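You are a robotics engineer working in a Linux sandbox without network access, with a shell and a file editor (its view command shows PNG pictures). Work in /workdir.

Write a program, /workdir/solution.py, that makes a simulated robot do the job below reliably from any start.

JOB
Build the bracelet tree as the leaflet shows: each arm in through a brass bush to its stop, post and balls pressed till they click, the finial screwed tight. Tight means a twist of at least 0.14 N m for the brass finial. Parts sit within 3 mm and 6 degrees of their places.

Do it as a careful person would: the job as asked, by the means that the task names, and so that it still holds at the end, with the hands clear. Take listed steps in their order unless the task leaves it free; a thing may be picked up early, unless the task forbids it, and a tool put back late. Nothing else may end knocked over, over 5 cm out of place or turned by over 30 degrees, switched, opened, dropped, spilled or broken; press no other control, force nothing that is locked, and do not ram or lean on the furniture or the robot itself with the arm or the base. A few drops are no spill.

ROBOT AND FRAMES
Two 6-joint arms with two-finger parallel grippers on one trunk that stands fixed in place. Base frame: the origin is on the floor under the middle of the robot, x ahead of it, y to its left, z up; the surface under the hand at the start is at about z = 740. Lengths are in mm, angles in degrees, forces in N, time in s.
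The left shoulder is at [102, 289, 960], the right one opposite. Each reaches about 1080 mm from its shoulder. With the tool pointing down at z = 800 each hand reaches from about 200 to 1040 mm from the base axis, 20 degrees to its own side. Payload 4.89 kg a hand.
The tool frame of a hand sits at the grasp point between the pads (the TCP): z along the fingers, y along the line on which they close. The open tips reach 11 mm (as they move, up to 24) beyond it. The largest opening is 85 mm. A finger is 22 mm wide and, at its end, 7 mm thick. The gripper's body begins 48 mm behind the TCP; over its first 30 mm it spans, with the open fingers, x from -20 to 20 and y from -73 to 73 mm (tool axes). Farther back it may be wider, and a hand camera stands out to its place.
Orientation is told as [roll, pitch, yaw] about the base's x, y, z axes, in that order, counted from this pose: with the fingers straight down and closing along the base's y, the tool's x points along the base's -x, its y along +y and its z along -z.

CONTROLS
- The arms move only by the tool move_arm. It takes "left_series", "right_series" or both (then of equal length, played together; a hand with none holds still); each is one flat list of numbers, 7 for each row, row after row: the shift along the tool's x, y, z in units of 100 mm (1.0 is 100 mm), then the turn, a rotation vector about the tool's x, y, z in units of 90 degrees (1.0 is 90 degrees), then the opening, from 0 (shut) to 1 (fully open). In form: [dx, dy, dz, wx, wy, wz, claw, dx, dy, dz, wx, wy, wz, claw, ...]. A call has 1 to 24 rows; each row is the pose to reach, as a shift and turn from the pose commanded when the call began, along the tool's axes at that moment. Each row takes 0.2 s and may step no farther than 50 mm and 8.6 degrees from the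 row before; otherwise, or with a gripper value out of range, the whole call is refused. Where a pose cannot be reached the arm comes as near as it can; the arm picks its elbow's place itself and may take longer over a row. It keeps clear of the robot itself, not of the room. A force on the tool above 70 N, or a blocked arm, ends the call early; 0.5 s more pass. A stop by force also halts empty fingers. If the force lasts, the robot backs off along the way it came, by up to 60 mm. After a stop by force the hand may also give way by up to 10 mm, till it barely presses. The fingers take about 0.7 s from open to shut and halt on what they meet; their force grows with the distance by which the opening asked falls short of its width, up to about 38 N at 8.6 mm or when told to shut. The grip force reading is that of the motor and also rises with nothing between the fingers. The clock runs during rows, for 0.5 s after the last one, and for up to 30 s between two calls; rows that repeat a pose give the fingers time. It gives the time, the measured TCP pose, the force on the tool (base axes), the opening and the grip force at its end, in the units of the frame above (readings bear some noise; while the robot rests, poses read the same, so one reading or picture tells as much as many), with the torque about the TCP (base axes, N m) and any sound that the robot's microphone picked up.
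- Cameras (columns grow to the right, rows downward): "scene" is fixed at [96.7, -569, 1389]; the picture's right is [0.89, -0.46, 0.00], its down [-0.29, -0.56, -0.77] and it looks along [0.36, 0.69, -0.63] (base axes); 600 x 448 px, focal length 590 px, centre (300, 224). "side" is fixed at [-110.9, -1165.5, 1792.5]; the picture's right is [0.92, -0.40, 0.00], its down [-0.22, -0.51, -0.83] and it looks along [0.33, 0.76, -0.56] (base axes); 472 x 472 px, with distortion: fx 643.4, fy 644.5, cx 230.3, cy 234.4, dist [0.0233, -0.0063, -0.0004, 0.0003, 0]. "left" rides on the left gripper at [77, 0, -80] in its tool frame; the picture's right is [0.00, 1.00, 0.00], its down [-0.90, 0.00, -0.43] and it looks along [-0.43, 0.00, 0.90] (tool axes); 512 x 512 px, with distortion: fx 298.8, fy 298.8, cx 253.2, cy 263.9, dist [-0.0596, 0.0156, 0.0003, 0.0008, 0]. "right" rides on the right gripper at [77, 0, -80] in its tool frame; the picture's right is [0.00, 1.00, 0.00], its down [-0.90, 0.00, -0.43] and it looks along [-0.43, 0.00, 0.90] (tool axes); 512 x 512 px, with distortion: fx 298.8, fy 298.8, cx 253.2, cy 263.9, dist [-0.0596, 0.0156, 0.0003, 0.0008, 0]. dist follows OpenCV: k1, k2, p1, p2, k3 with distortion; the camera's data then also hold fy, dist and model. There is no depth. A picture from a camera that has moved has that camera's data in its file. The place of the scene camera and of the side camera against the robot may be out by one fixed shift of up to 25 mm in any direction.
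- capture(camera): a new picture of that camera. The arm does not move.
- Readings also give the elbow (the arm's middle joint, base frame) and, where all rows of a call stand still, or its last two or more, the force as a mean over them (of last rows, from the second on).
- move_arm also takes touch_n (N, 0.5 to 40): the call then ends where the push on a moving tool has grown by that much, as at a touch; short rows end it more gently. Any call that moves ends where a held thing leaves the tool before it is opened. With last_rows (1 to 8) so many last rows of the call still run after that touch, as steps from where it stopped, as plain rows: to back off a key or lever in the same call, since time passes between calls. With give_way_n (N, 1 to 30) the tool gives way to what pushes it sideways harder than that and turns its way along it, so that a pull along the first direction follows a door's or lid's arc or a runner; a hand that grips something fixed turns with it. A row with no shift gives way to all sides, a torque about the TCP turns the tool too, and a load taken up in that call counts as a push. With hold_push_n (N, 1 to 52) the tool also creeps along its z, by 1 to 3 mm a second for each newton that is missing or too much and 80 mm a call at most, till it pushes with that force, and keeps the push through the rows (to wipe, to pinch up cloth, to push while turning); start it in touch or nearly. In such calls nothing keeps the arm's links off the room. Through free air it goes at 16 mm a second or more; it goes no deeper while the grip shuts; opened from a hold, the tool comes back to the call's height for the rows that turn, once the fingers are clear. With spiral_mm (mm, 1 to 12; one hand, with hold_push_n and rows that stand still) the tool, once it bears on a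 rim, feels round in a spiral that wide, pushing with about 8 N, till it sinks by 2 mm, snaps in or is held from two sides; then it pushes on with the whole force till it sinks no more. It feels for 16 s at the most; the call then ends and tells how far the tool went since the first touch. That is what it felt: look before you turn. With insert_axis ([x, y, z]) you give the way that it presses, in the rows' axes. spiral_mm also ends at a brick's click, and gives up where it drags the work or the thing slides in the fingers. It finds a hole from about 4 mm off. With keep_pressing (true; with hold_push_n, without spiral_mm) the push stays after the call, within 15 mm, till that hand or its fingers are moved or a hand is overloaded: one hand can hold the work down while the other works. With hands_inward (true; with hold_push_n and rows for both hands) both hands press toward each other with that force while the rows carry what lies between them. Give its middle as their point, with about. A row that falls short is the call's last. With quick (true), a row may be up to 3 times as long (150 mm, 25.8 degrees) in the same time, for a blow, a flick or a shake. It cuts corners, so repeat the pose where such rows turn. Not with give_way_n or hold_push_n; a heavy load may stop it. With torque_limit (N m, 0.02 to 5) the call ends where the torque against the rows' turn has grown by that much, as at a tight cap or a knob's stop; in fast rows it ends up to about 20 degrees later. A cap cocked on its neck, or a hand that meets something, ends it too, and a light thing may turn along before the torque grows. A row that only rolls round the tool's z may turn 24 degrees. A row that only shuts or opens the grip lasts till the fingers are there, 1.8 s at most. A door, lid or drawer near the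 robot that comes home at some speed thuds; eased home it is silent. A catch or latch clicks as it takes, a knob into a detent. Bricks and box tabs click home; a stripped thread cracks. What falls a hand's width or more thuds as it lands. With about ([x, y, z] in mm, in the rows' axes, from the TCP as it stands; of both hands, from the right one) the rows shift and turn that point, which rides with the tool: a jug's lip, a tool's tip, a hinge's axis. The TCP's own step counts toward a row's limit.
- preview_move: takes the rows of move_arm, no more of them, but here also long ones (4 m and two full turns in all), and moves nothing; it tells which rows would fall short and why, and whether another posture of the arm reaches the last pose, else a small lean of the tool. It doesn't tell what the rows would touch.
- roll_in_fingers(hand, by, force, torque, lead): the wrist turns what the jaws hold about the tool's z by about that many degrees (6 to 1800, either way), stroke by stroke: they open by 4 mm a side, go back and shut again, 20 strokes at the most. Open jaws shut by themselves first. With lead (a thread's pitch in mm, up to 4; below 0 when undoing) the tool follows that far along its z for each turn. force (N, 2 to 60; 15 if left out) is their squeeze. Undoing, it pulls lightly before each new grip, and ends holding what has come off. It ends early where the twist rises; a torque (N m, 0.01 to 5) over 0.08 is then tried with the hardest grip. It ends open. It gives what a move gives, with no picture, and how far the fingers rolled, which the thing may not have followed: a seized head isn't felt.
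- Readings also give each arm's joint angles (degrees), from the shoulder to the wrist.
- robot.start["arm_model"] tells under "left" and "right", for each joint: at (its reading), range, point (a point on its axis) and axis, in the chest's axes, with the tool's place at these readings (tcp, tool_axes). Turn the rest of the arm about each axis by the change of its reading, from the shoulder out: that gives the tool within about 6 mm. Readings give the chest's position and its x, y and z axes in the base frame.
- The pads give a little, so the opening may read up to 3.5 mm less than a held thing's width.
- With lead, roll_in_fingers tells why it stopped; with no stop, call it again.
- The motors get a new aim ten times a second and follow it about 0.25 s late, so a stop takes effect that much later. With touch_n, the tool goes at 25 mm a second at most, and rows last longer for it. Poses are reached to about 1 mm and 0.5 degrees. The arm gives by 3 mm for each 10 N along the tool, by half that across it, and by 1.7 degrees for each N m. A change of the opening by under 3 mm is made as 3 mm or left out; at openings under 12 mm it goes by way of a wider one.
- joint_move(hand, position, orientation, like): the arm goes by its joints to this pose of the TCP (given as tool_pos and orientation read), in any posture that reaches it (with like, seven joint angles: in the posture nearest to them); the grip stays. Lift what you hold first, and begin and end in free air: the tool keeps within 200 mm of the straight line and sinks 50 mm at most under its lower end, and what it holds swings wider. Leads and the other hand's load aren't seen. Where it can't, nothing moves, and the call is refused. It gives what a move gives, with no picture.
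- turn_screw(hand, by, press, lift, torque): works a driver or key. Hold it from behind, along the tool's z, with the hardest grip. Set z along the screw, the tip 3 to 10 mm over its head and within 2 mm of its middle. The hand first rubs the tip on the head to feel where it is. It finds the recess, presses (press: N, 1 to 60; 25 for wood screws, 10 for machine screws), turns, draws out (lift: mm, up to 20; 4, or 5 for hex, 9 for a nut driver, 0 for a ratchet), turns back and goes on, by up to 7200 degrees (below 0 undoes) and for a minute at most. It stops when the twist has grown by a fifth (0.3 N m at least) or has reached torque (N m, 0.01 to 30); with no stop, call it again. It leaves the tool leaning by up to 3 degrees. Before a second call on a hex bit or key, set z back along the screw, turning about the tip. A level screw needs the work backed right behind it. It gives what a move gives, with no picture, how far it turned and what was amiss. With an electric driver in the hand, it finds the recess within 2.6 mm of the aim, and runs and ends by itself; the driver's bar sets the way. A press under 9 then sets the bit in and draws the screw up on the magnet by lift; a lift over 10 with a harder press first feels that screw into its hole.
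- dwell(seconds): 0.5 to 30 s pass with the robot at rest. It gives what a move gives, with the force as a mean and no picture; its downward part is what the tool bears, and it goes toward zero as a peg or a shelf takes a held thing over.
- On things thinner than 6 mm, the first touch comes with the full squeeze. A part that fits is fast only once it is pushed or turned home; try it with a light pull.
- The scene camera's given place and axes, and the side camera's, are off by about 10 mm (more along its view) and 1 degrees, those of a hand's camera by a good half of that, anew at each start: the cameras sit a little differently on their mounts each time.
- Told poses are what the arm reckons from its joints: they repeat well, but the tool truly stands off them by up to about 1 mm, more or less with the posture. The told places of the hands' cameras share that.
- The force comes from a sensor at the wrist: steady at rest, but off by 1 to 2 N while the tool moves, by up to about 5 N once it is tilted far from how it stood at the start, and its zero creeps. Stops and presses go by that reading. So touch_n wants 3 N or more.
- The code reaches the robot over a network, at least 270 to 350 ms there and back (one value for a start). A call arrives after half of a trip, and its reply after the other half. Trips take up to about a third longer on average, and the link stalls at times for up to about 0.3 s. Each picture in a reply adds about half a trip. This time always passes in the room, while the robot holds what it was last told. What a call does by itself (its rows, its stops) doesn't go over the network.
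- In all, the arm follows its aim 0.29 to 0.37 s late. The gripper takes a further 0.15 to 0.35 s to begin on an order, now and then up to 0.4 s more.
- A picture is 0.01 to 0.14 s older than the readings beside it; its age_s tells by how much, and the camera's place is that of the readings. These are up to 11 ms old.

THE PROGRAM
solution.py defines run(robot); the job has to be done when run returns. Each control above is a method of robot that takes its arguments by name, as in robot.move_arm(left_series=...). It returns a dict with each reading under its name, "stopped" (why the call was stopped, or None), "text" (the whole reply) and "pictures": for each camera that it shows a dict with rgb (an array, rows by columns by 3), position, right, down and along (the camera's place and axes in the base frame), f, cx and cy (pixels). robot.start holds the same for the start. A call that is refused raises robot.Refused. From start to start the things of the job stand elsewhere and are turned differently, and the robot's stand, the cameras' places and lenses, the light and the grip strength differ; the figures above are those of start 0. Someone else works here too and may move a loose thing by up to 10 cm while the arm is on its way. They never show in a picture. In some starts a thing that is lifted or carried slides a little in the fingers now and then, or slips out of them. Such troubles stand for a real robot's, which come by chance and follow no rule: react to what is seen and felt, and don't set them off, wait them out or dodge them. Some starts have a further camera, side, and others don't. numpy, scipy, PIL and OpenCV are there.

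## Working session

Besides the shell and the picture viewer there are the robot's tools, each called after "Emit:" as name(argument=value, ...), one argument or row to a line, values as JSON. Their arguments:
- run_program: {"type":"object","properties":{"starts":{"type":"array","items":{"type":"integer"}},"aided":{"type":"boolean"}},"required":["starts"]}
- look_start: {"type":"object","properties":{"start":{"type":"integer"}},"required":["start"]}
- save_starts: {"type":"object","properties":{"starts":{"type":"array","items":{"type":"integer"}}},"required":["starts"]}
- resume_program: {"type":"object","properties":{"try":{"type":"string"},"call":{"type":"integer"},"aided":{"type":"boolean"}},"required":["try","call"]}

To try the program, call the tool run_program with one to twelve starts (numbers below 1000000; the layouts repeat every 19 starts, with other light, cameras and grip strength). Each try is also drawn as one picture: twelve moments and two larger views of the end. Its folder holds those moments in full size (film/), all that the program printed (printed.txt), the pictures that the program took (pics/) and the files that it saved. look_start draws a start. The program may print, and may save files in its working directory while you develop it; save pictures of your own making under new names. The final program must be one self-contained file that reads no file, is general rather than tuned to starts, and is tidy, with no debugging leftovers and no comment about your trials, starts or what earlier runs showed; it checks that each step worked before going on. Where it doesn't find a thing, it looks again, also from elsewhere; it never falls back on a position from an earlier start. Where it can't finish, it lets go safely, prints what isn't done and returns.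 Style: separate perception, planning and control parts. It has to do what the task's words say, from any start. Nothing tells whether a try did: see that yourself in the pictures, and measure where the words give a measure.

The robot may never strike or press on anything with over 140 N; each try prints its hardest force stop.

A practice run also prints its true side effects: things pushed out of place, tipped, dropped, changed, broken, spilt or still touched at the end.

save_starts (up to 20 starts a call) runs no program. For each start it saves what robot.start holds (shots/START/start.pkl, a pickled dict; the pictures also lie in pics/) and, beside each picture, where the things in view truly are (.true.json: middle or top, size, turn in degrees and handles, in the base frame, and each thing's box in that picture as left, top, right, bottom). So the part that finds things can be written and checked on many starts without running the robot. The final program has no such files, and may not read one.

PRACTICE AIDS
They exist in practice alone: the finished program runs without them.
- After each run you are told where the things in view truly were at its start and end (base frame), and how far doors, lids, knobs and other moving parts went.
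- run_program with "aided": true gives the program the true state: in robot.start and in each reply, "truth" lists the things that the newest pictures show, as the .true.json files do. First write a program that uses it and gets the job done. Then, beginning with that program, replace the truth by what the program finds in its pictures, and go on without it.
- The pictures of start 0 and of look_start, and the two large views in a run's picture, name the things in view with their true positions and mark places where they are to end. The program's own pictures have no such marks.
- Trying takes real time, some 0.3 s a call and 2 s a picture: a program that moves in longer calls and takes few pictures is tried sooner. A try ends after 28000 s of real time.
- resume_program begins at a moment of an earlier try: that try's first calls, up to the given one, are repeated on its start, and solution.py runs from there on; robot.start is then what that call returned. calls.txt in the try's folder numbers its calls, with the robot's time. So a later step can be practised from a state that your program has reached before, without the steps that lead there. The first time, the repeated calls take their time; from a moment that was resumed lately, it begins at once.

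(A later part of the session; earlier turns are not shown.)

```bash
cd /workdir; cat src/50_planning.py
```

```text
# ----------------------------------------------------------------------------------------------
# Planning: clearance and paths
# ----------------------------------------------------------------------------------------------

STAND = (box((10, 0, 397), (320, 1120, 800)) + rod((-60, 0, 790), (-60, 0, 1750), 70)
         + rod((-40, 0, 1400), (-40, 0, 1750), 125))
HOME_JOINTS = np.array([0, 0, 110, 110, 90, 0])
TABLE_TOP = box((1000, 0, TABLE - 200), (2000, 4000, 400))


def _link_spheres():
    """Spheres that fill an arm's links: weights of the skeleton's points, and radii."""
    weights, radii = [], []
    for first, count, radius in ((1, 6, 56), (2, 2, 72), (3, 8, 48), (4, 4, 54), (5, 4, 54)):
        for share in np.linspace(0, 1, count):
            weights.append((1 - share) * np.eye(7)[first] + share * np.eye(7)[first + 1])
            radii.append(radius)
    return np.array(weights), np.array(radii)


def _segment_distance(points, a, b):
    way = (b - a)[:, None]
    offsets = points - a[:, None]
    share = np.clip((offsets * way).sum(-1) / (way * way).sum(-1), 0, 1)
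    return norm(offsets - share[..., None] * way)


class Planner:
    """Clearance and paths of one arm among obstacles, given what is fixed to its tool."""

    LINK_WEIGHTS, LINK_RADII = _link_spheres()
    LEVERS = np.radians([750, 750, 600, 380, 300, 160])
    GROUP, FAR, ROOM, SELF_MARGIN = 8, 45.0, 26.0, 22.0

    def __init__(self, limb, carried, obstacles):
        self.kinematics, self.barred, self.obstacles = limb.kinematics, limb.barred, obstacles
        spheres = carried.spheres()
        self.spheres = np.pad(spheres, ((0, -len(spheres) % self.GROUP), (0, 0)), "edge")
        self.radii = np.concatenate([self.LINK_RADII, self.spheres[:, 3]])

    def clearance(self, joints):
        """The least gap (mm) for each row of joint angles; FAR at the most."""
        tools, skeleton = self.kinematics.forward(joints)
        hand = self.spheres[:, :3] @ tools[:, :3, :3].transpose(0, 2, 1) + tools[:, None, :3, 3]
        points = np.concatenate([self.LINK_WEIGHTS @ skeleton, hand], 1)
        groups = points.reshape(len(points), -1, self.GROUP, 3)
        radii = self.radii.reshape(-1, self.GROUP)
        centres = groups.mean(2)
        bounds = (norm(groups - centres[:, :, None]) + radii).max(2)
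        rough = self.obstacles.distance(centres.reshape(-1, 3)).reshape(-1, *bounds.shape) - bounds
        solid, row, group = np.nonzero(rough < self.FAR)
        gaps = np.full(len(points), self.FAR)
        fine = self.obstacles[solid].distance(groups[row, group]) - radii[group]
        np.minimum.at(gaps, row, fine.min(1))
        for barred in self.barred:
            gaps = np.minimum(gaps, self.length(joints, barred) - 30)
        return np.where(self._own_gap(hand, skeleton) < self.SELF_MARGIN, -self.FAR, gaps)

    def _own_gap(self, hand, skeleton):
        shoulder = skeleton[:, 0]
        links = [(shoulder - 165 * Z, shoulder + 30 * Z, 72), (shoulder, skeleton[:, 1], 70),
                 (skeleton[:, 1], skeleton[:, 2], 52), (skeleton[:, 3], skeleton[:, 4], 42)]
        return np.min([(_segment_distance(hand, a, b) - self.spheres[:, 3]).min(1) - radius
                       for a, b, radius in links], 0)

    def ease(self, tools, tight=()):
        """How easily the arm takes all these tool poses: the least gap in mm, or less near a
        joint's limit. Below zero where it can't. Tight poses are meant to be near the table."""
        joints = []
        for tool in [*tools, *tight]:
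            joints.append(self.kinematics.inverse(tool))
            if not self.kinematics.allows(joints[-1]):
                return -math.inf
        spare = np.minimum(joints - self.kinematics.LOW, self.kinematics.HIGH - joints).min()
        gaps = self.clearance(np.array(joints))
        gaps[len(tools):] *= 8
        return min(gaps.min(), 12 + spare)

    @classmethod
    def length(cls, a, b):
        return norm((b - a) * cls.LEVERS)

    def _reach(self, a, b, margin):
        """The last free joint angles on the way from a to b; b itself if all are free."""
        steps = np.linspace(a, b, 2 + int(self.length(a, b) / 12))
        for first in range(1, len(steps), 16):
            blocked = np.flatnonzero(self.clearance(steps[first:first + 16]) < margin)
            if len(blocked):
                return steps[max(first + blocked[0] - 2, 0)]
        return b

    def _connect(self, start, goal, margin, random):
        trees = [[[start]], [[goal]]]
        for attempt in range(240):
            aim = start + random.random() * (goal - start) - np.array([0, 8, 8, 0, 0, 0])
            aim += random.normal(size=6) * (10 + attempt / 6) * np.array([1, 0.6, 0.7, 1, 1, 1.5])
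            aim = np.clip(aim, self.kinematics.LOW, self.kinematics.HIGH)
            branches = []
            for tree in trees[::1 if attempt % 2 else -1]:
                nearest = min(tree, key=lambda branch: self.length(branch[-1], aim))
                aim = self._reach(nearest[-1], aim, margin)
                branches.append(nearest + [aim])
                tree.append(branches[-1])
            if branches[0][-1] is branches[1][-1]:
                joined = branches[0] + branches[1][-2::-1]
                return joined if joined[0] is start else joined[::-1]
        return None

    def _shortened(self, corners, margin):
        corners = [q for a, b in zip(corners, corners[1:])
                   for q in np.linspace(a, b, 3, endpoint=False)] + corners[-1:]
        kept, index = corners[:1], 0
        while index < len(corners) - 1:
            index = next((i for i in range(len(corners) - 1, index + 1, -1)
                          if self._reach(kept[-1], corners[i], margin) is corners[i]), index + 1)
            kept.append(corners[index])
        return kept

    def _way_clear(self, joints, random):
        """Corners of a short way from these joint angles out to where there is room."""
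        corners = [joints]
        for _ in range(4):
            gap = self.clearance(corners[-1][None])[0]
            if gap > self.ROOM:
                break
            aims = corners[-1] + 36 * unit(random.normal(size=(60, 6))) / self.LEVERS
            aims = np.clip(aims, self.kinematics.LOW, self.kinematics.HIGH)
            gaps = np.array([self.clearance(q) for q in np.linspace(corners[-1], aims, 4)[1:]])
            gains = (gaps[-1] - gap) * (gaps.min(0) > gap - 0.5)
            if gains.max() < 2:
                break
            corners.append(aims[gains.argmax()])
        return corners

    def path(self, start, tool, random):
        """Tool poses from the start's joint angles to a tool pose, or None if no way is found."""
        goal = self.kinematics.inverse(tool)
        if not self.kinematics.allows(goal):
            return None
        ends = self.clearance(np.array([start, goal]))
        if ends[1] < 0:
            return None
        if self._reach(start, goal, np.clip(ends.min() - 1.5, 5, self.ROOM)) is goal:
            return self._poses([start, goal])
        out, back = self._way_clear(start, random), self._way_clear(goal, random)
        ends = self.clearance(np.array([out[-1], back[-1]]))
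        for wanted in (self.ROOM, self.ROOM / 2):
            margin = max(min(wanted, ends.min() - 1.5), 2)
            corners = [out[-1], back[-1]]
            if self._reach(*corners, margin) is not back[-1]:
                corners = self._connect(*corners, margin, random)
            if corners:
                corners = self._shortened(self._shortened(corners, margin)[::-1], margin)
                return self._poses(out[:-1] + corners[::-1] + back[-2::-1])
        return None

    def _poses(self, corners):
        poses = []
        for a, b in zip(corners, corners[1:]):
            for count in itertools.count(1 + int(self.length(a, b) / 80)):
                leg = self.kinematics.forward(np.linspace(a, b, count + 1))[0]
                shift = norm(np.diff(leg[:, :3, 3], axis=0)).max()
                turn = norm(rotation_vector(leg[:-1, :3, :3].transpose(0, 2, 1) @ leg[1:, :3, :3]))
                if shift < 36 and turn.max() < 6.5:
                    break
            poses += [*leg[1:], leg[-1]]
        return poses


class World:
    """The room, the parts and both arms, as far as they are known."""

    def __init__(self, limbs):
        self.limbs, self.parts = limbs, []
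        self.room, self.litter_height = Solids(), 35.0

    def other(self, limb):
        return next(other for other in self.limbs if other is not limb)

    def loose(self, shape):
        return [part for part in self.parts if part.shape is shape and part.carrier is None]

    def part_solids(self, without=()):
        return union(part.solids for part in self.parts if part not in without)

    def obstacles(self, without=(), low=False):
        """The room and the parts. Unless the move is a low one, what litters the table too."""
        litter = Solids() if low else TABLE_TOP.at(pose((260, 0, self.litter_height)))
        return STAND + TABLE_TOP + litter + self.room + self.part_solids(without)

    @contextlib.contextmanager
    def keeping_above(self, height):
        """For a while, free moves stay that high over the whole table."""
        usual, self.litter_height = self.litter_height, height
        try:
            yield
        finally:
            self.litter_height = usual

    def parking(self, limb):
        """The tool pose at which an arm stands aside."""
        planner = Planner(limb, gripper_solids(85), self.obstacles([limb.load]))
        tools = [pose((x, limb.kinematics.side * y, 1170), leaning(0, 0))
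                 for x, y in ((330, 560), (330, 480), (340, 400), (360, 330), (380, 260))]
        return max(tools, key=lambda tool: min(planner.ease([tool]), 22))

    def planner(self, limb):
        """For a free move of an arm as it is now."""
        carried, other = gripper_solids(round(limb.opening)), self.other(limb)
        if limb.load:
            carried += limb.load.shape.solids.at(limb.load.offset)
        solids = other.solids
        return Planner(limb, carried, self.obstacles([limb.load]) + solids[:4].grown(25) + solids[4:])

    def close_planner(self, limb, opening, without):
        """For a gripper's work at some parts, while the other arm stands aside."""
        other = self.other(limb)
        links = other.kinematics.link_solids(other.kinematics.inverse(self.parking(other)))
        return Planner(limb, gripper_solids(opening), self.obstacles(without, True) + links.grown(30))

    def subject(self, part, doubt, pivot=None, focus=1000.0):
        return Subject(part.shape, part.pose, doubt, self.part_solids([part]), pivot, focus)


# ----------------------------------------------------------------------------------------------
# Planning: where to look from
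# ----------------------------------------------------------------------------------------------


def looking(target, distance, azimuth, elevation, roll=0.0):
    """The tool pose whose camera looks at the target along the azimuth, down by the elevation."""
    along = heading(azimuth) * math.cos(math.radians(elevation)) - Z * math.sin(math.radians(elevation))
    matrix = axes(along, heading(azimuth + 90)) @ rotation(Z * roll)
    return pose(target - distance * along, matrix) @ inverse(CAMERA_MOUNT)


def first_within_reach(planner, tools, margin=22):
    return next((tool for tool in tools if planner.ease([tool]) > margin), None)


def in_travel_order(planner, joints, tools):
    left, ordered = [(planner.kinematics.inverse(tool), tool) for tool in tools], []
    while left:
        joints, tool = left.pop(np.argmin([planner.length(joints, q) for q, _ in left]))
        ordered.append(tool)
    return ordered


def survey_poses(planner, limb):
    """High views that cover the table on an arm's side and in the middle."""
    side, tools = limb.kinematics.side, []
    for x, y, azimuth, elevation in ((430, 620, 80, 54), (640, 660, 55, 47), (700, 440, 22, 55),
                                     (420, 280, -15, 85), (400, 0, 10, 85), (700, 0, -25, 58),
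                                     (700, 220, 0, 58)):
        target = np.array([x, side * y, TABLE])
        tools.append(first_within_reach(planner, (
            looking(target, distance, side * (azimuth - swing), elevation - drop)
            for drop in (0, 10) for swing in (0, 25, -25) for distance in (490, 540, 590))))
    return [tool for tool in tools if tool is not None]


def calibration_poses(planner, limb, leaflet, count=6):
    """Close views of the leaflet that differ as much as can be in direction and roll."""
    facing = azimuth_of(-leaflet[:3, 2])
    options = [first_within_reach(planner, (
        looking(leaflet[:3, 3], distance, facing + swing, elevation, roll)
        for distance in (300, 360, 420, 480, 540)))
        for swing in (0, -16, 16, -32, 32) for elevation in (50, 35, 62) for roll in (0, -65, 65)]
    options = [tool for tool in options if tool is not None]
    chosen = options[:1]
    while len(chosen) < min(count, len(options)):
        chosen.append(max(options, key=lambda tool: min(
            angle_between(tool[:3, 2], other[:3, 2]) + 0.3 * separation(tool, other)[1]
            for other in chosen)))
    return in_travel_order(planner, limb.joints, chosen)


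def overhead_poses(planner, centre):
    """Views that cover the table around a point."""
    tools = [first_within_reach(planner, (
        looking(np.array([*centre[:2], TABLE]), distance, azimuth + swing, elevation)
        for distance in (400, 470, 540) for elevation in elevations for swing in (0, 25, -25)))
        for azimuth, elevations in ((0, (85, 75, 65)), (55, (65, 55, 45)), (-55, (65, 55, 45)))]
    return [tool for tool in tools if tool is not None]


def poses_around(planner, target, distances):
    tools = [first_within_reach(planner, (looking(target, distance, azimuth, elevation, roll)
                                          for roll in (0, 45, -45, 90, -90)))
             for distance in distances for azimuth in range(-160, 161, 20)
             for elevation in (14, 34, 56)]
    return [tool for tool in tools if tool is not None]


def poses_beside(planner, tool):
    """A tool pose shifted aside, up and back, but not turned."""
    side, back = tool[:3, 1], np.cross(Z, tool[:3, 1])
    tools = [shifted(tool, aside * side + up * Z + behind * back)
             for aside in (-90, -65, -45, 45, 65, 90) for up in (0, 25, 50) for behind in (0, 25)]
    return [tool for tool in tools if planner.ease([tool]) > 12]


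def telling_pair(hand, other, tools, subjects, known, random):
    """The two tool poses whose views, with the known ones, tell most about the subjects, unless
    others that tell nearly as much lie much nearer."""
    gripper, rest = gripper_solids(round(hand.opening)), other.solids
    views = [View(hand.camera, tool @ CAMERA_MOUNT, gripper.at(tool) + rest) for tool in tools]
    first, second = np.triu_indices(len(tools), 1)
    cost = np.zeros(len(first))
    for subject in subjects:
        gains = np.array([subject.information(view) for view in views])
        gains *= random.uniform(0.6, 1, (len(tools), 1, 1))
        base = np.diag(subject.stiffness) + sum(0.5 * subject.information(view) for view in known)
        spread = np.linalg.inv(base + gains[first] + gains[second])
        cost += np.einsum("nii,i->n", spread, [1, 1, 1, 0.3, 0.3, 0.1])
    joints = np.array([hand.kinematics.inverse(tool) for tool in tools])
    away = Planner.length(hand.joints, joints)
    cost *= 3000 + away[first] + away[second] + Planner.length(joints[first], joints[second])
    return [tools[first[cost.argmin()]], tools[second[cost.argmin()]]]


# ----------------------------------------------------------------------------------------------
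# Planning: grasps, seats and the tree's bearing
# ----------------------------------------------------------------------------------------------

OPENING = {POST: 58, COLLAR: 66, ARM: 29, BALL: 42, FINIAL: 47}
HOVER = 75.0
ARM_GRIP, ARM_DEPTH, DROOP = -33.7, 55.0, 2.8
BALL_IN_TOOL = np.array([-5.7, 0, 18.7])
FINIAL_GRIP = 25.5


def backed(tool, distance):
    return tool @ pose(-distance * Z)


def grasps(part):
    """Tool poses that grasp a loose part so that it can go to its seat."""
    at, shape = part.pose, part.shape
    along = azimuth_of(at[:3, 2])
    if shape is POST:
        x, y, _ = place(at, 103 * Z)
        return [pose((x, y, TABLE + height), leaning(along, -lean))
                for lean, height in ((45, 27), (35, 28), (25, 28.5), (15, 28))]
    if shape is COLLAR:
        return [pose(part.position + 25.5 * Z - 7 * heading(azimuth), leaning(azimuth, 45))
                for azimuth in azimuth_of(at[:3, 0]) + np.arange(0, 360, 90)]
    if shape is ARM:
        x, y, z = place(at, ARM_GRIP * Z)
        return [pose((x, y, max(z + 14, TABLE + 26)), leaning(along, 0))]
    if shape is BALL:
        return [pose(part.position, leaning(azimuth, -45)) @ pose(-BALL_IN_TOOL)
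                for azimuth in range(-180, 180, 15)]
    return [pose(part.position + FINIAL_GRIP * Z, leaning(azimuth, 0))
            for azimuth in range(-90, 91, 15)]


def nearest_seat(seat, part):
    """The seat, turned about its z to where the part fits with the least turn."""
    turn = azimuth_of(seat[:3, :3].T @ part.pose[:3, 0])
    period = part.shape.period
    return seat @ upright((0, 0, 0), turn - wrap(turn, period) if period else turn)


def seating(part, seat):
    """The tool pose that puts a held part on a seat."""
    return nearest_seat(seat, part) @ inverse(part.offset)


def seat_ease(planner, hold, seat, rise):
    """How easily a part, held so, comes down onto a seat from that high and is left there."""
    tools = [shifted(seat, Z * height) @ inverse(hold) for height in (rise, rise / 2, 0)]
    return planner.ease(tools + [backed(tools[-1], 70)])


def grasp_options(world, limbs, part, seats=(), rise=0.0, target=None):
    """Merit, arm and tool pose of each way to take a part and bring it to one of the seats."""
    options = []
    for limb in limbs:
        picker = world.close_planner(limb, OPENING[part.shape], [part])
        placer = world.close_planner(limb, OPENING[part.shape], [part, target])
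        for tool in grasps(part):
            ease = picker.ease([shifted(tool, Z * height) for height in (HOVER, 30)], [tool])
            if ease > 2 and seats:
                hold = inverse(tool) @ part.pose
                ease = min(ease, max(seat_ease(placer, hold, seat, rise) for seat in seats))
            if ease > 2:
                effort = picker.length(HOME_JOINTS, limb.kinematics.inverse(tool))
                options.append((min(ease, 25) - effort / 150, limb, tool))
    return options


def choose_grasp(world, limbs, parts, seats, rise, target):
    """The first of the parts that can be taken, with the best arm and grasp for it."""
    for part in parts:
        options = grasp_options(world, limbs, part, seats, rise, target)
        if options:
            return part, *max(options, key=lambda option: option[0])[1:]
    raise Setback(f"the {parts[0].shape.name} can't be grasped where it lies")


def hole_seat(hole):
    """An arm's pose at its stop, in the post's frame."""
    normal, height = hole
    return pose(Z * height, axes(-normal, Z))


def drooping(seat):
    """An arm without its ball hangs down by its knob as far as the bush lets it."""
    return seat @ pose(ORIGIN, rotation(DROOP * Y))


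def ball_seat(arm):
    return arm @ pose(Z * PIN_TIP, rotation(180 * Y))


def inserting(seat, depth):
    """The tool pose that holds an arm with its pin that deep in the post."""
    point = place(seat, Z * (ARM_GRIP - PIN_TIP - POST_SIDE / 2 + depth))
    return pose(point + 14 * Z, leaning(azimuth_of(seat[:3, 2]), 0))


def pushing(knob, way):
    """The tool pose whose shut fingers touch a knob from behind."""
    return pose(knob, leaning(azimuth_of(way), 28)) @ pose((11 + KNOB_RADIUS, 0, -15))


def poking(point, way):
    """The tool pose whose shut fingers have the leading edge of their tips at a point."""
    return pose(point, leaning(azimuth_of(way), 45)) @ pose((11, 0, -tip_reach(0)))


def clamping(arm):
    """The tool pose that grips an arm by its knob."""
    return pose(place(arm, KNOB * Z), leaning(azimuth_of(arm[:3, 2]), 50)) @ pose(-12 * Z)


def pressing(seat):
    """The tool pose that holds a ball at its place on an arm."""
    return (pose(place(seat, Z * PIN_TIP), leaning(azimuth_of(-seat[:3, 2]), 45))
            @ pose(-BALL_IN_TOOL))


def choose_bearing(world, tree, holes, knob_hand, with_ball):
    """The turn of the tree after which the hands work best at these holes; 0 if none is needed."""
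    post, side = tree[0], knob_hand.kinematics.side
    limbs = [knob_hand, world.other(knob_hand)] if with_ball else [knob_hand]
    planners = [world.close_planner(limb, 42, tree) for limb in limbs]

    def ease(turn):
        tools = [[], []]
        for hole in holes:
            seat = post.pose @ upright((0, 0, 0), turn) @ hole_seat(hole)
            knob, way = place(seat, KNOB * Z), seat[:3, 2]
            tools[0] += [pushing(knob - out * way, way) for out in (0, 60)]
            if with_ball:
                tools[0] += [backed(clamping(seat), back) for back in (0, 65)]
                tools[1] += [shifted(pressing(seat), out * way + up * Z)
                             for out, up in ((0, 0), (50, 0), (50, 30))]
            else:
                tools[0] += [inserting(seat, depth) for depth in (-50, ARM_DEPTH)]
        return min(planner.ease(poses) for planner, poses in zip(planners, tools))

    facing = azimuth_of(post.pose[:3, :3] @ holes[0][0])
    if 55 < side * facing < 115 and ease(0) > 20:
        return 0.0
    options = [(min(ease(wrap(side * azimuth - facing)), 30) - abs(azimuth - 85) / 8, azimuth)
               for azimuth in range(25, 156, 6)]
    turn = wrap(side * max(options)[1] - facing)
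    if ease(turn) < 5:
        raise Setback("the hands can't reach the tree from any side")
    return turn


def choose_top_grasp(world, tree, turn, leans=(0, 12)):
    """The arm and the side of the post's top from which the tree is turned most easily."""
    options = []
    for limb in world.limbs:
        planner = world.close_planner(limb, 52, tree)
        for side, lean in itertools.product((0, 180), leans):
            tools = [at_top(tree[0].pose @ upright((0, 0, 0), angle), side, lean)
                     for angle in np.linspace(0, turn, 5)]
            ease = planner.ease(tools + [shifted(tool, Z * HOVER) for tool in tools[::4]])
            rolls = [limb.kinematics.inverse(tool)[5] for tool in tools] if ease > 5 else [0, 360]
            if np.abs(np.diff(rolls)).max() < 90:
                options.append((min(ease, 30) - lean - np.abs(rolls).max() / 20, limb, side, lean))
    if not options:
        raise Setback("no hand can turn the tree")
    return max(options, key=lambda option: option[0])[1:]


def at_top(post, side, lean):
    return pose(place(post, Z * (POST_HEIGHT + 2)), leaning(azimuth_of(post[:3, 0]) + side, lean))
```

```bash
cd /workdir; cat src/60_control.py src/65_sight.py
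```

```text
# ----------------------------------------------------------------------------------------------
# Control
# ----------------------------------------------------------------------------------------------

FULL_OPENING = 85.0


class Link:
    """Passes calls to the robot and hands each reply to both hands."""

    def __init__(self, robot):
        self.robot, self.clicks = robot, 0
        self.hands = [Hand(name, self, robot.start) for name in HANDS]

    def call(self, control, **arguments):
        try:
            reply = getattr(self.robot, control)(**arguments)
        except self.robot.Refused as refusal:
            raise Setback(f"the robot refused a call ({refusal})") from refusal
        self.clicks += any(word in str(reply.get("heard", "")) for word in ("snap", "click"))
        for hand in self.hands:
            hand.read(reply)
        return reply

    def move(self, ways, **options):
        """Plays equally long lists of tool poses for one or both hands. False if it ended early."""
        reply = self.call("move_arm", **{f"{hand.name}_series": hand.rows(poses)
                                         for hand, poses in ways.items()}, **options)
        short = [hand for hand, poses in ways.items() if not reply["stopped"] and hand.lags(poses[-1])]
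        for hand, poses in ways.items():
            hand.aim = hand.pose if reply["stopped"] or hand in short else poses[-1]
        for hand in self.hands:
            hand.check_load()
        for hand in short:
            hand.bar(ways[hand][-1])
            raise Setback(f"the {hand.name} hand fell short")
        return not reply["stopped"]


class Hand(Limb):
    """One arm with its gripper and camera.

    aim: the pose that it was last told. way_out: poses that lead out of a tight place."""

    def __init__(self, name, link, start):
        super().__init__(name, np.add(start["chest position"], start["arm_model"][name]["point"][0]))
        self.link, self.camera = link, Camera(start["pictures"][name])
        self.force, self.way_out = np.zeros(3), []
        self.read(start)
        self.aim, self.claw = self.pose, min(self.opening / FULL_OPENING, 1.0)

    def read(self, reply):
        if f"{self.name}_tool_pos" in reply:
            turned = Rotation.from_euler("xyz", reply[f"{self.name}_orientation"], degrees=True)
            self.pose = pose(reply[f"{self.name}_tool_pos"], turned.as_matrix() @ leaning(0, 0))
            self.joints = np.delete(reply[f"{self.name}_joint angles"], 2)
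            self.opening = float(np.clip(reply[f"{self.name}_opening"], 0, FULL_OPENING))
            self.force = np.array(reply[f"{self.name}_ft_force"], float)

    def rows(self, poses):
        steps = inverse(self.aim) @ np.array(poses)
        return np.column_stack([steps[:, :3, 3] / 100, rotation_vector(steps[:, :3, :3]) / 90,
                                np.full(len(steps), self.claw)]).ravel().tolist()

    def lags(self, tool):
        """Whether the tool is farther from a pose than the force on it explains."""
        distance, angle = separation(self.pose, tool)
        return max(distance, 2 * angle) > 5 + 0.7 * norm(self.force)

    def bar(self, tool):
        joints = self.kinematics.inverse(tool)
        self.barred += [] if joints is None else [joints]

    def reaches(self, poses):
        """Asks the robot whether it can follow the poses, and bars the first that it can't."""
        reply = self.link.call("preview_move", **{f"{self.name}_series": self.rows(poses)})
        refused = re.search(r"fall short: row (\d+)", reply["text"])
        if refused:
            self.bar(poses[int(refused[1]) - 1])
        return not refused

    def legs(self, poses):
        """Splits tool poses into runs that fit one call, each to be played before the next."""
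        while poses:
            count = next((i for i, p in enumerate(poses[:24]) if separation(self.aim, p)[1] > 110), 24)
            yield poses[:count]
            poses = poses[count:]

    def follow(self, poses, **options):
        """Moves through tool poses. False if the move ended early."""
        return all(self.link.move({self: leg}, **options) for leg in self.legs(poses))

    def glide(self, goal, step=25.0, turn=6.0, **options):
        return self.follow(line(self.aim, goal, step, turn) + [goal], **options)

    def shift(self, way, step=25.0, **options):
        return self.glide(shifted(self.aim, way), step, **options)

    def rest(self):
        """Stands still for a moment. Returns the mean force."""
        self.follow([self.aim] * 3)
        return self.force

    def settle(self, goal):
        """Goes to a near pose in free air and corrects by the readings till it is there."""
        self.glide(goal, 10)
        for tolerance in (0.35, 0.4, 0.5, 0.6, 0.7):
            distance, angle = separation(self.pose, goal)
            if max(distance, angle) < tolerance or distance > 5:
                break
            self.follow([self.aim @ blend(np.eye(4), inverse(self.pose) @ goal, 0.6)] * 2)
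        if separation(self.pose, goal)[0] > 2:
            raise Setback(f"the {self.name} hand doesn't come to its pose")

    def feed(self, way, distance, step, limit):
        """Advances in short steps, kept on its line by the readings, till the push has grown by
        the limit or something clicks. Returns the growth of the push."""
        unloaded, start, clicks, push = self.rest(), self.position, self.link.clicks, 0.0
        count = math.ceil(distance / step)
        for _ in range(count):
            drift = self.position - start
            drift = (drift - way * (drift @ way)) * (norm(self.force - unloaded) < 1.5)
            self.follow([shifted(self.aim, way * distance / count - 0.6 * drift)] * 3)
            push = (unloaded - self.force) @ way
            if push > limit or self.link.clicks > clicks:
                break
        return push

    def slide(self, goal, step):
        """Slides a part along another to a pose. Where it snags, draws back and tries again a
        little to one side. False if it doesn't get there."""
        way = axes(goal[:3, 3] - self.aim[:3, 3], self.aim[:3, 1])
        for aside in (ORIGIN, *(size * axis for size in (0.7, -0.7, 1.3, -1.3) for axis in (X, Y))):
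            end = shifted(goal, way @ aside)
            if aside is not ORIGIN:
                self.glide(shifted(end, -way[:, 2] * (norm(goal[:3, 3] - self.position) + 5)), 3)
            if self.glide(end, step, touch_n=5):
                return True
        return False

    def ease_off(self):
        """Stops pressing on what it touches."""
        self.glide(self.pose, 4)

    def give_way(self, unloaded):
        """Moves along with the force on the tool till it bears next to nothing."""
        for _ in range(5):
            load = self.rest() - unloaded
            if norm(load) < 2.2:
                break
            self.shift(1.3 * unit(load))

    def set_opening(self, opening):
        if abs(opening - self.claw * FULL_OPENING) > 2:
            self.claw = opening / FULL_OPENING
            self.follow([self.aim] * 3)

    def clamp(self, width):
        self.set_opening(0)
        if abs(self.opening - width) > 3.5:
            self.rest()
        if abs(self.opening - width) > 3.5:
            raise Setback(f"the {self.name} hand shut on {self.opening:.0f} mm instead of {width:.0f}")

    def hold(self, part):
        self.clamp(part.shape.width)
        part.bed, self.load = part.pose, part
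        part.attach(self)

    def let_go(self, carrier=None):
        part, self.load = self.load, None
        part.attach(carrier)
        self.set_opening(OPENING[part.shape])

    def check_load(self):
        if self.load and self.opening < self.load.shape.width - 6:
            part, self.load = self.load, None
            part.fall()
            raise Setback(f"the {part.shape.name} slipped out of the {self.name} hand")

    def withdraw(self):
        while self.way_out:
            goal = self.way_out[0]
            if not (self.load and separation(self.aim, goal)[0] > 5 and self.slide(goal, 5)):
                self.glide(goal, 5 if self.load else 15)
            self.way_out.pop(0)

    def roll(self, **arguments):
        """Turns what the fingers grip, stroke by stroke. True if the twist has ended that."""
        reply = self.link.call("roll_in_fingers", hand=self.name, force=20, **arguments)
        self.aim, self.claw = self.pose, self.opening / FULL_OPENING
        return "twist" in (reply["stopped"] or "")

    def screw(self, torque, lead):
        """Screws on what the fingers grip. True once it has taken the torque."""
        return any(self.roll(by=1080, torque=torque, lead=lead) for _ in range(4))

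    def look(self):
        picture = self.link.call("capture", camera=self.name)["pictures"][self.name]
        robot = union(hand.solids for hand in self.link.hands)
        return View(self.camera, told_camera_pose(picture), robot, picture["rgb"])


class Motion:
    """Planned moves through free air."""

    def __init__(self, world):
        self.world, self.random = world, np.random.default_rng(0)

    def travel(self, hand, goal):
        hand.withdraw()
        for _ in range(6):
            if max(separation(hand.pose, goal)) < 2.5:
                return
            poses = self.world.planner(hand).path(hand.joints, goal, self.random)
            if poses is None:
                break
            hand.aim = hand.pose
            for leg in itertools.takewhile(hand.reaches, hand.legs(poses)):
                if not hand.follow(leg):
                    raise Setback(f"the {hand.name} hand met something on its way")
        raise Blocked(f"no free way for the {hand.name} hand")

    def park(self, hand):
        self.travel(hand, self.world.parking(hand))

    def approach(self, hand, goal, opening=None, alone=True):
        """Travels with the fingers at an opening; if alone, with the other arm standing aside."""
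        hand.withdraw()
        if alone:
            self.park(self.world.other(hand))
        if opening is not None:
            hand.set_opening(opening)
        self.travel(hand, goal)


def press_together(holder, presser, way, limit):
    """One hand pushes along the way while the other keeps its place against it, till something
    clicks, the push has grown by the limit or a grip slides. True at a click."""
    link, start, unloaded = holder.link, holder.position, presser.rest()
    clicks, push, touched = link.clicks, 0.0, presser.position
    for _ in range(30):
        lag = (holder.position - start) @ way + (1.1 if push > 2 else 0)
        link.move({holder: [shifted(holder.aim, -lag * way)] * 3,
                   presser: [shifted(presser.aim, 1.1 * way)] * 3})
        push = (unloaded - presser.force) @ way
        if push < 4:
            touched = presser.position
        if link.clicks > clicks or push > limit or (presser.position - touched) @ way > 7:
            break
    link.move({hand: line(hand.aim, hand.pose, 1e3, 90) * 3 for hand in (holder, presser)})
    return link.clicks > clicks


# ----------------------------------------------------------------------------------------------
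# Looking: moves that serve perception
# ----------------------------------------------------------------------------------------------

KIT = {FOOT: 1, POST: 1, ARM: 5, COLLAR: 1, FINIAL: 1, BALL: 5}
UNSEEN_WALLS = (box((1010, 0, 1000), (400, 3000, 2000)) + box((0, 755, 1000), (3000, 400, 2000))
                + box((0, -755, 1000), (3000, 400, 2000)))
STANDING = [4, 4, 0.7, 0.3, 0.3, 3]


def stood_up(at, pivot):
    """A pose on the foot's top, set upright about its pivot."""
    level = upright(Z * (TABLE + FOOT_HEIGHT), azimuth_of(at[:3, 0]))
    return shifted(level, (place(at, pivot) - place(level, pivot)) * (1, 1, 0))


class Sight:
    """Keeps what the world knows up to date, by taking the hands' cameras where they see it."""

    def __init__(self, world, motion):
        self.world, self.motion = world, motion
        self.room = self.leaflet = self.centre = self.far_views = None
        self.random = np.random.default_rng(0)

    def look_from(self, hand, tools):
        """Views from those of the tool poses that a way leads to."""
        views = []
        for tool in tools:
            with contextlib.suppress(Blocked):
                self.motion.travel(hand, tool)
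                views.append(hand.look())
        return views

    def sweep(self, choose_poses):
        """Each hand in turn looks from some poses. Returns the views of each."""
        views = []
        for hand in self.world.limbs:
            self.motion.park(self.world.other(hand))
            views.append(self.look_from(hand, choose_poses(self.world.planner(hand), hand)))
        return views

    def survey_room(self):
        """From high up, calibrates the cameras roughly and finds the walls, foot and leaflet."""
        world = self.world
        world.room, world.litter_height = UNSEEN_WALLS, 285
        for hand in world.limbs:
            hand.shift(Z * max(1120 - hand.position[2], 0))
            hand.shift(np.clip(hand.position, (0, -400, 0), (560, 400, 2000)) - hand.position)
        self.far_views = self.sweep(survey_poses)
        for views in self.far_views:
            balance_colours(views)
        points = np.concatenate([calibrate(views) for views in self.far_views])
        room = self.room = Room(sum(self.far_views, []))
        foot = Finder(room.views, room.low, room.high, Solids()).find(FOOT, 1, Solids())
        if not foot:
            raise Setback("the foot isn't seen")
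        self.centre = foot[0].pose[:3, 3]
        self.leaflet = find_leaflet(points[norm(points - self.centre) < 560])
        world.room, world.litter_height = room.walls() + leaflet_solids(self.leaflet), 230

    def survey_parts(self):
        """Calibrates the cameras closely on the leaflet, and finds the parts and what else stands
        on the table."""
        world, leaflet = self.world, self.leaflet
        near_views = self.sweep(lambda planner, hand: calibration_poses(planner, hand, leaflet))
        points = np.concatenate([calibrate(a + b) for a, b in zip(self.far_views, near_views)])
        self.leaflet = find_leaflet(points[norm(points - leaflet[:3, 3]) < 320])
        self.room, world.parts = Room(sum(self.far_views + near_views, [])), []
        finder = self._finder(self.room.views, self.centre, 680)
        for shape, count in KIT.items():
            fits = finder.find(shape, count, world.part_solids())
            world.parts += [Part(shape, fit.pose) for fit in fits]
        self.furnish()
        for shape, count in KIT.items():
            if len(world.loose(shape)) < count:
                self.search(shape, count, [part.position for part in world.parts])
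                self.furnish()

    def furnish(self):
        leaflet = leaflet_solids(self.leaflet)
        clutter = self.room.clutter(self.world.part_solids() + leaflet)
        self.world.room = self.room.walls() + leaflet + clutter
        self.world.litter_height = 35

    def _finder(self, views, centre, reach):
        mounted = union(part.solids for part in self.world.parts if part.carrier is not None)
        return Finder(views, np.maximum(self.room.low - 20, centre[:2] - reach),
                      np.minimum(self.room.high, centre[:2] + reach),
                      leaflet_solids(self.leaflet) + mounted)

    def _nearest_hand(self, point):
        return min(self.world.limbs,
                   key=lambda limb: norm(limb.kinematics.base - point) + 300 * bool(limb.load))

    def _clear_view(self, hand):
        hand.withdraw()
        if not hand.load:
            hand.set_opening(FULL_OPENING)

    def _overhead(self, hand, centre):
        self.motion.park(self.world.other(hand))
        self._clear_view(hand)
        views = self.look_from(hand, overhead_poses(self.world.planner(hand), centre))
        return views or [hand.look()]

    def search(self, shape, count, centres):
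        """Looks around one place after another till it knows where so many loose parts lie."""
        world, visited, found = self.world, [], []
        others = world.part_solids(world.loose(shape))
        for centre in centres:
            if any(norm((centre - other)[:2]) < 150 for other in visited):
                continue
            visited.append(centre)
            views = self._overhead(self._nearest_hand(centre), centre)
            taken = others + union(shape.solids.at(at) for at in found)
            fits = self._finder(views, centre, 260).find(shape, count - len(found), taken)
            found += [fit.pose for fit in fits]
            if len(found) == count:
                break
        else:
            raise Setback(f"{count - len(found)} of the {shape.name}s not found")
        world.parts += [Part(shape, None) for _ in range(count - len(world.loose(shape)))]
        for part, at in zip(world.loose(shape), found):
            part.pose, part.astray = at, False

    def find_again(self, part):
        """Finds a loose part that isn't where it was, and the loose ones like it."""
        alike = self.world.loose(part.shape)
        places = level_grid(self.room.low + 130, self.room.high, 260, TABLE).reshape(-1, 3)
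        places = sorted(places, key=lambda point: norm(point - part.position))[:8]
        self.search(part.shape, len(alike), [part.position, *(p.position for p in alike), *places])

    def loose(self, shape):
        """The loose parts of a shape, those nearest to the foot first, looked for if astray."""
        for part in self.world.loose(shape):
            if part.astray:
                self.find_again(part)
        return sorted(self.world.loose(shape), key=lambda part: norm(part.position - self.centre))

    def find_tree(self, tree):
        """Finds the post, with all that is joined to it, from high above where it stood."""
        world, post = self.world, tree[0]
        shape = Shape("tree", union(part.solids for part in tree).at(inverse(post.pose)), POST.marks)
        for hand in world.limbs:
            self.motion.park(hand)
        hand = self._nearest_hand(post.position)
        with world.keeping_above(POST_HEIGHT + 70):
            views = self._overhead(hand, post.position)
        finder = Finder(views, post.position[:2] - 220, post.position[:2] + 220,
                        leaflet_solids(self.leaflet))
        for guess, _ in itertools.islice(finder.guesses(FOOT), 3):
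            fit = likeliest(shape, [guess @ turn for turn in _turns(*range(0, 360, 15))],
                            [6, 6, 1, 0.3, 0.3, 8], world.part_solids(tree), views)
            if fit.support > 0.5:
                post.pose, post.astray = stood_up(fit.pose, ORIGIN), False
                return
        raise Setback("the tree isn't found")

    def glance(self, hand, part):
        """Measures a resting part from where the hand is. False if it isn't seen there."""
        views, resting = [hand.look()], RESTING[part.shape]
        subject = self.world.subject(part, resting.doubt)
        fit, = measure([subject], views)
        if part.shape is POST:
            fit = likeliest(POST, [fit.pose @ turn for turn in resting.variants], resting.doubt,
                            subject.others, views)
        if fit.good:
            part.pose = fit.pose
        return fit.good

    def watch(self, hand, subjects, known=(), tools=None, distance=185):
        """Takes the two views of the subjects that tell most."""
        self._clear_view(hand)
        planner, views = self.world.planner(hand), []
        if tools is None:
            target = np.mean([(s.pose @ s.hinge)[:3, 3] for s in subjects], 0)
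            tools = poses_around(planner, target, (distance, distance + 65))
            if len(tools) < 12:
                tools += poses_around(planner, target, (distance + 135, distance + 215))
        while len(views) < 2:
            if len(tools) < 2:
                raise Setback(f"the {hand.name} hand has no place to look from")
            pair = telling_pair(hand, self.world.other(hand), tools, subjects, known, self.random)
            tools = [tool for tool in tools if not any(tool is taken for taken in pair)]
            views += self.look_from(hand, in_travel_order(planner, hand.joints, pair))
        return views

    def sees(self, hand, part, doubt):
        """Whether a part shows near its pose from where the hand is; if so, it is set there."""
        fit, = measure([self.world.subject(part, doubt)], [hand.look()])
        if fit.good:
            part.pose = fit.pose
        return fit.good

    def locate(self, target, pivot, views, focus=120.0, subjects=()):
        """Measures the foot or the standing post, and other subjects against it. Returns the
        poses of those, with None for one that isn't seen."""
        subjects = [self.world.subject(target, STANDING, pivot, focus), *subjects]
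        fit, *fits = measure(subjects, views, 1.0 if len(views) > 1 else 0.01)
        if not fit.good:
            target.astray = True
            raise Setback(f"the {target.shape.name} isn't seen where it stood")
        target.pose = stood_up(fit.pose, pivot)
        return [target.pose @ inverse(fit.pose) @ other.pose if other.good else None for other in fits]

    def relate(self, hand, target, target_pivot, pivot):
        """Measures the held part and its target in the same pictures, with both cameras."""
        world, part, watcher = self.world, hand.load, self.world.other(hand)
        subject = world.subject(part, [4, 4, 4, 3, 3, 3 if part.shape.period else 0], pivot, 30)
        views = [hand.look()]
        views += self.watch(watcher, [world.subject(target, STANDING, target_pivot, 30), subject], views)
        self.motion.park(watcher)
        seen, = self.locate(target, target_pivot, views, 30, [subject])
        if seen is None:
            raise Setback(f"the {part.shape.name} isn't seen in the hand")
        part.pose = seen

    def find_pin(self, hand, arm):
        """With the hand that holds a ball, measures an arm's pin and then, before it, the ball."""
        before = shifted(pressing(arm.pose), arm.pose[:3, 2] * 40)
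        self.motion.travel(hand, before)
        subject = self.world.subject(arm, [2.5, 2.5, 5, 2, 2, 0], Z * PIN_TIP, 40)
        tools = poses_beside(self.world.planner(hand), before)
        fit, = measure([subject], self.watch(hand, [subject], tools=tools))
        if not fit.good:
            raise Setback("the arm's pin isn't seen")
        arm.pose = fit.pose
        self.motion.travel(hand, shifted(pressing(arm.pose), arm.pose[:3, 2] * 32))
        if not self.sees(hand, hand.load, [3, 3, 3, 0, 0, 0]):
            raise Setback("the ball isn't seen in the hand")

    def arm_gaps(self, hand, post, arms, balls):
        """How far arms with their balls are from their stops; all their play where not seen."""
        self.motion.park(self.world.other(hand))
        subjects = [Subject(ARM_ENDS, arm.pose, [0.7, 0.7, 4, 2, 1.5, 0],
                            self.world.part_solids([arm, ball]) + arm.solids[[1]], ORIGIN)
                    for arm, ball in zip(arms, balls)]
        middle = place(inverse(post.pose), np.mean([arm.position for arm in arms], 0))
        views = self.watch(hand, subjects, distance=260)
        seen = self.locate(post, middle, views, 120, subjects)
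        return [ARM_PLAY if at is None else (post.position - at[:3, 3])[:2] @ at[:2, 2]
                for at in seen]

    def finial_gap(self, hand, post, finial):
        """How far the finial stands over the post's top; None if it isn't there."""
        self.motion.park(self.world.other(hand))
        subject = self.world.subject(finial, [1, 1, 4, 2, 2, 0])
        seen, = self.locate(post, Z * POST_HEIGHT, self.watch(hand, [subject]), 60, [subject])
        if seen is None:
            return None
        finial.pose = seen
        return seen[2, 3] - post.position[2] - POST_HEIGHT
```

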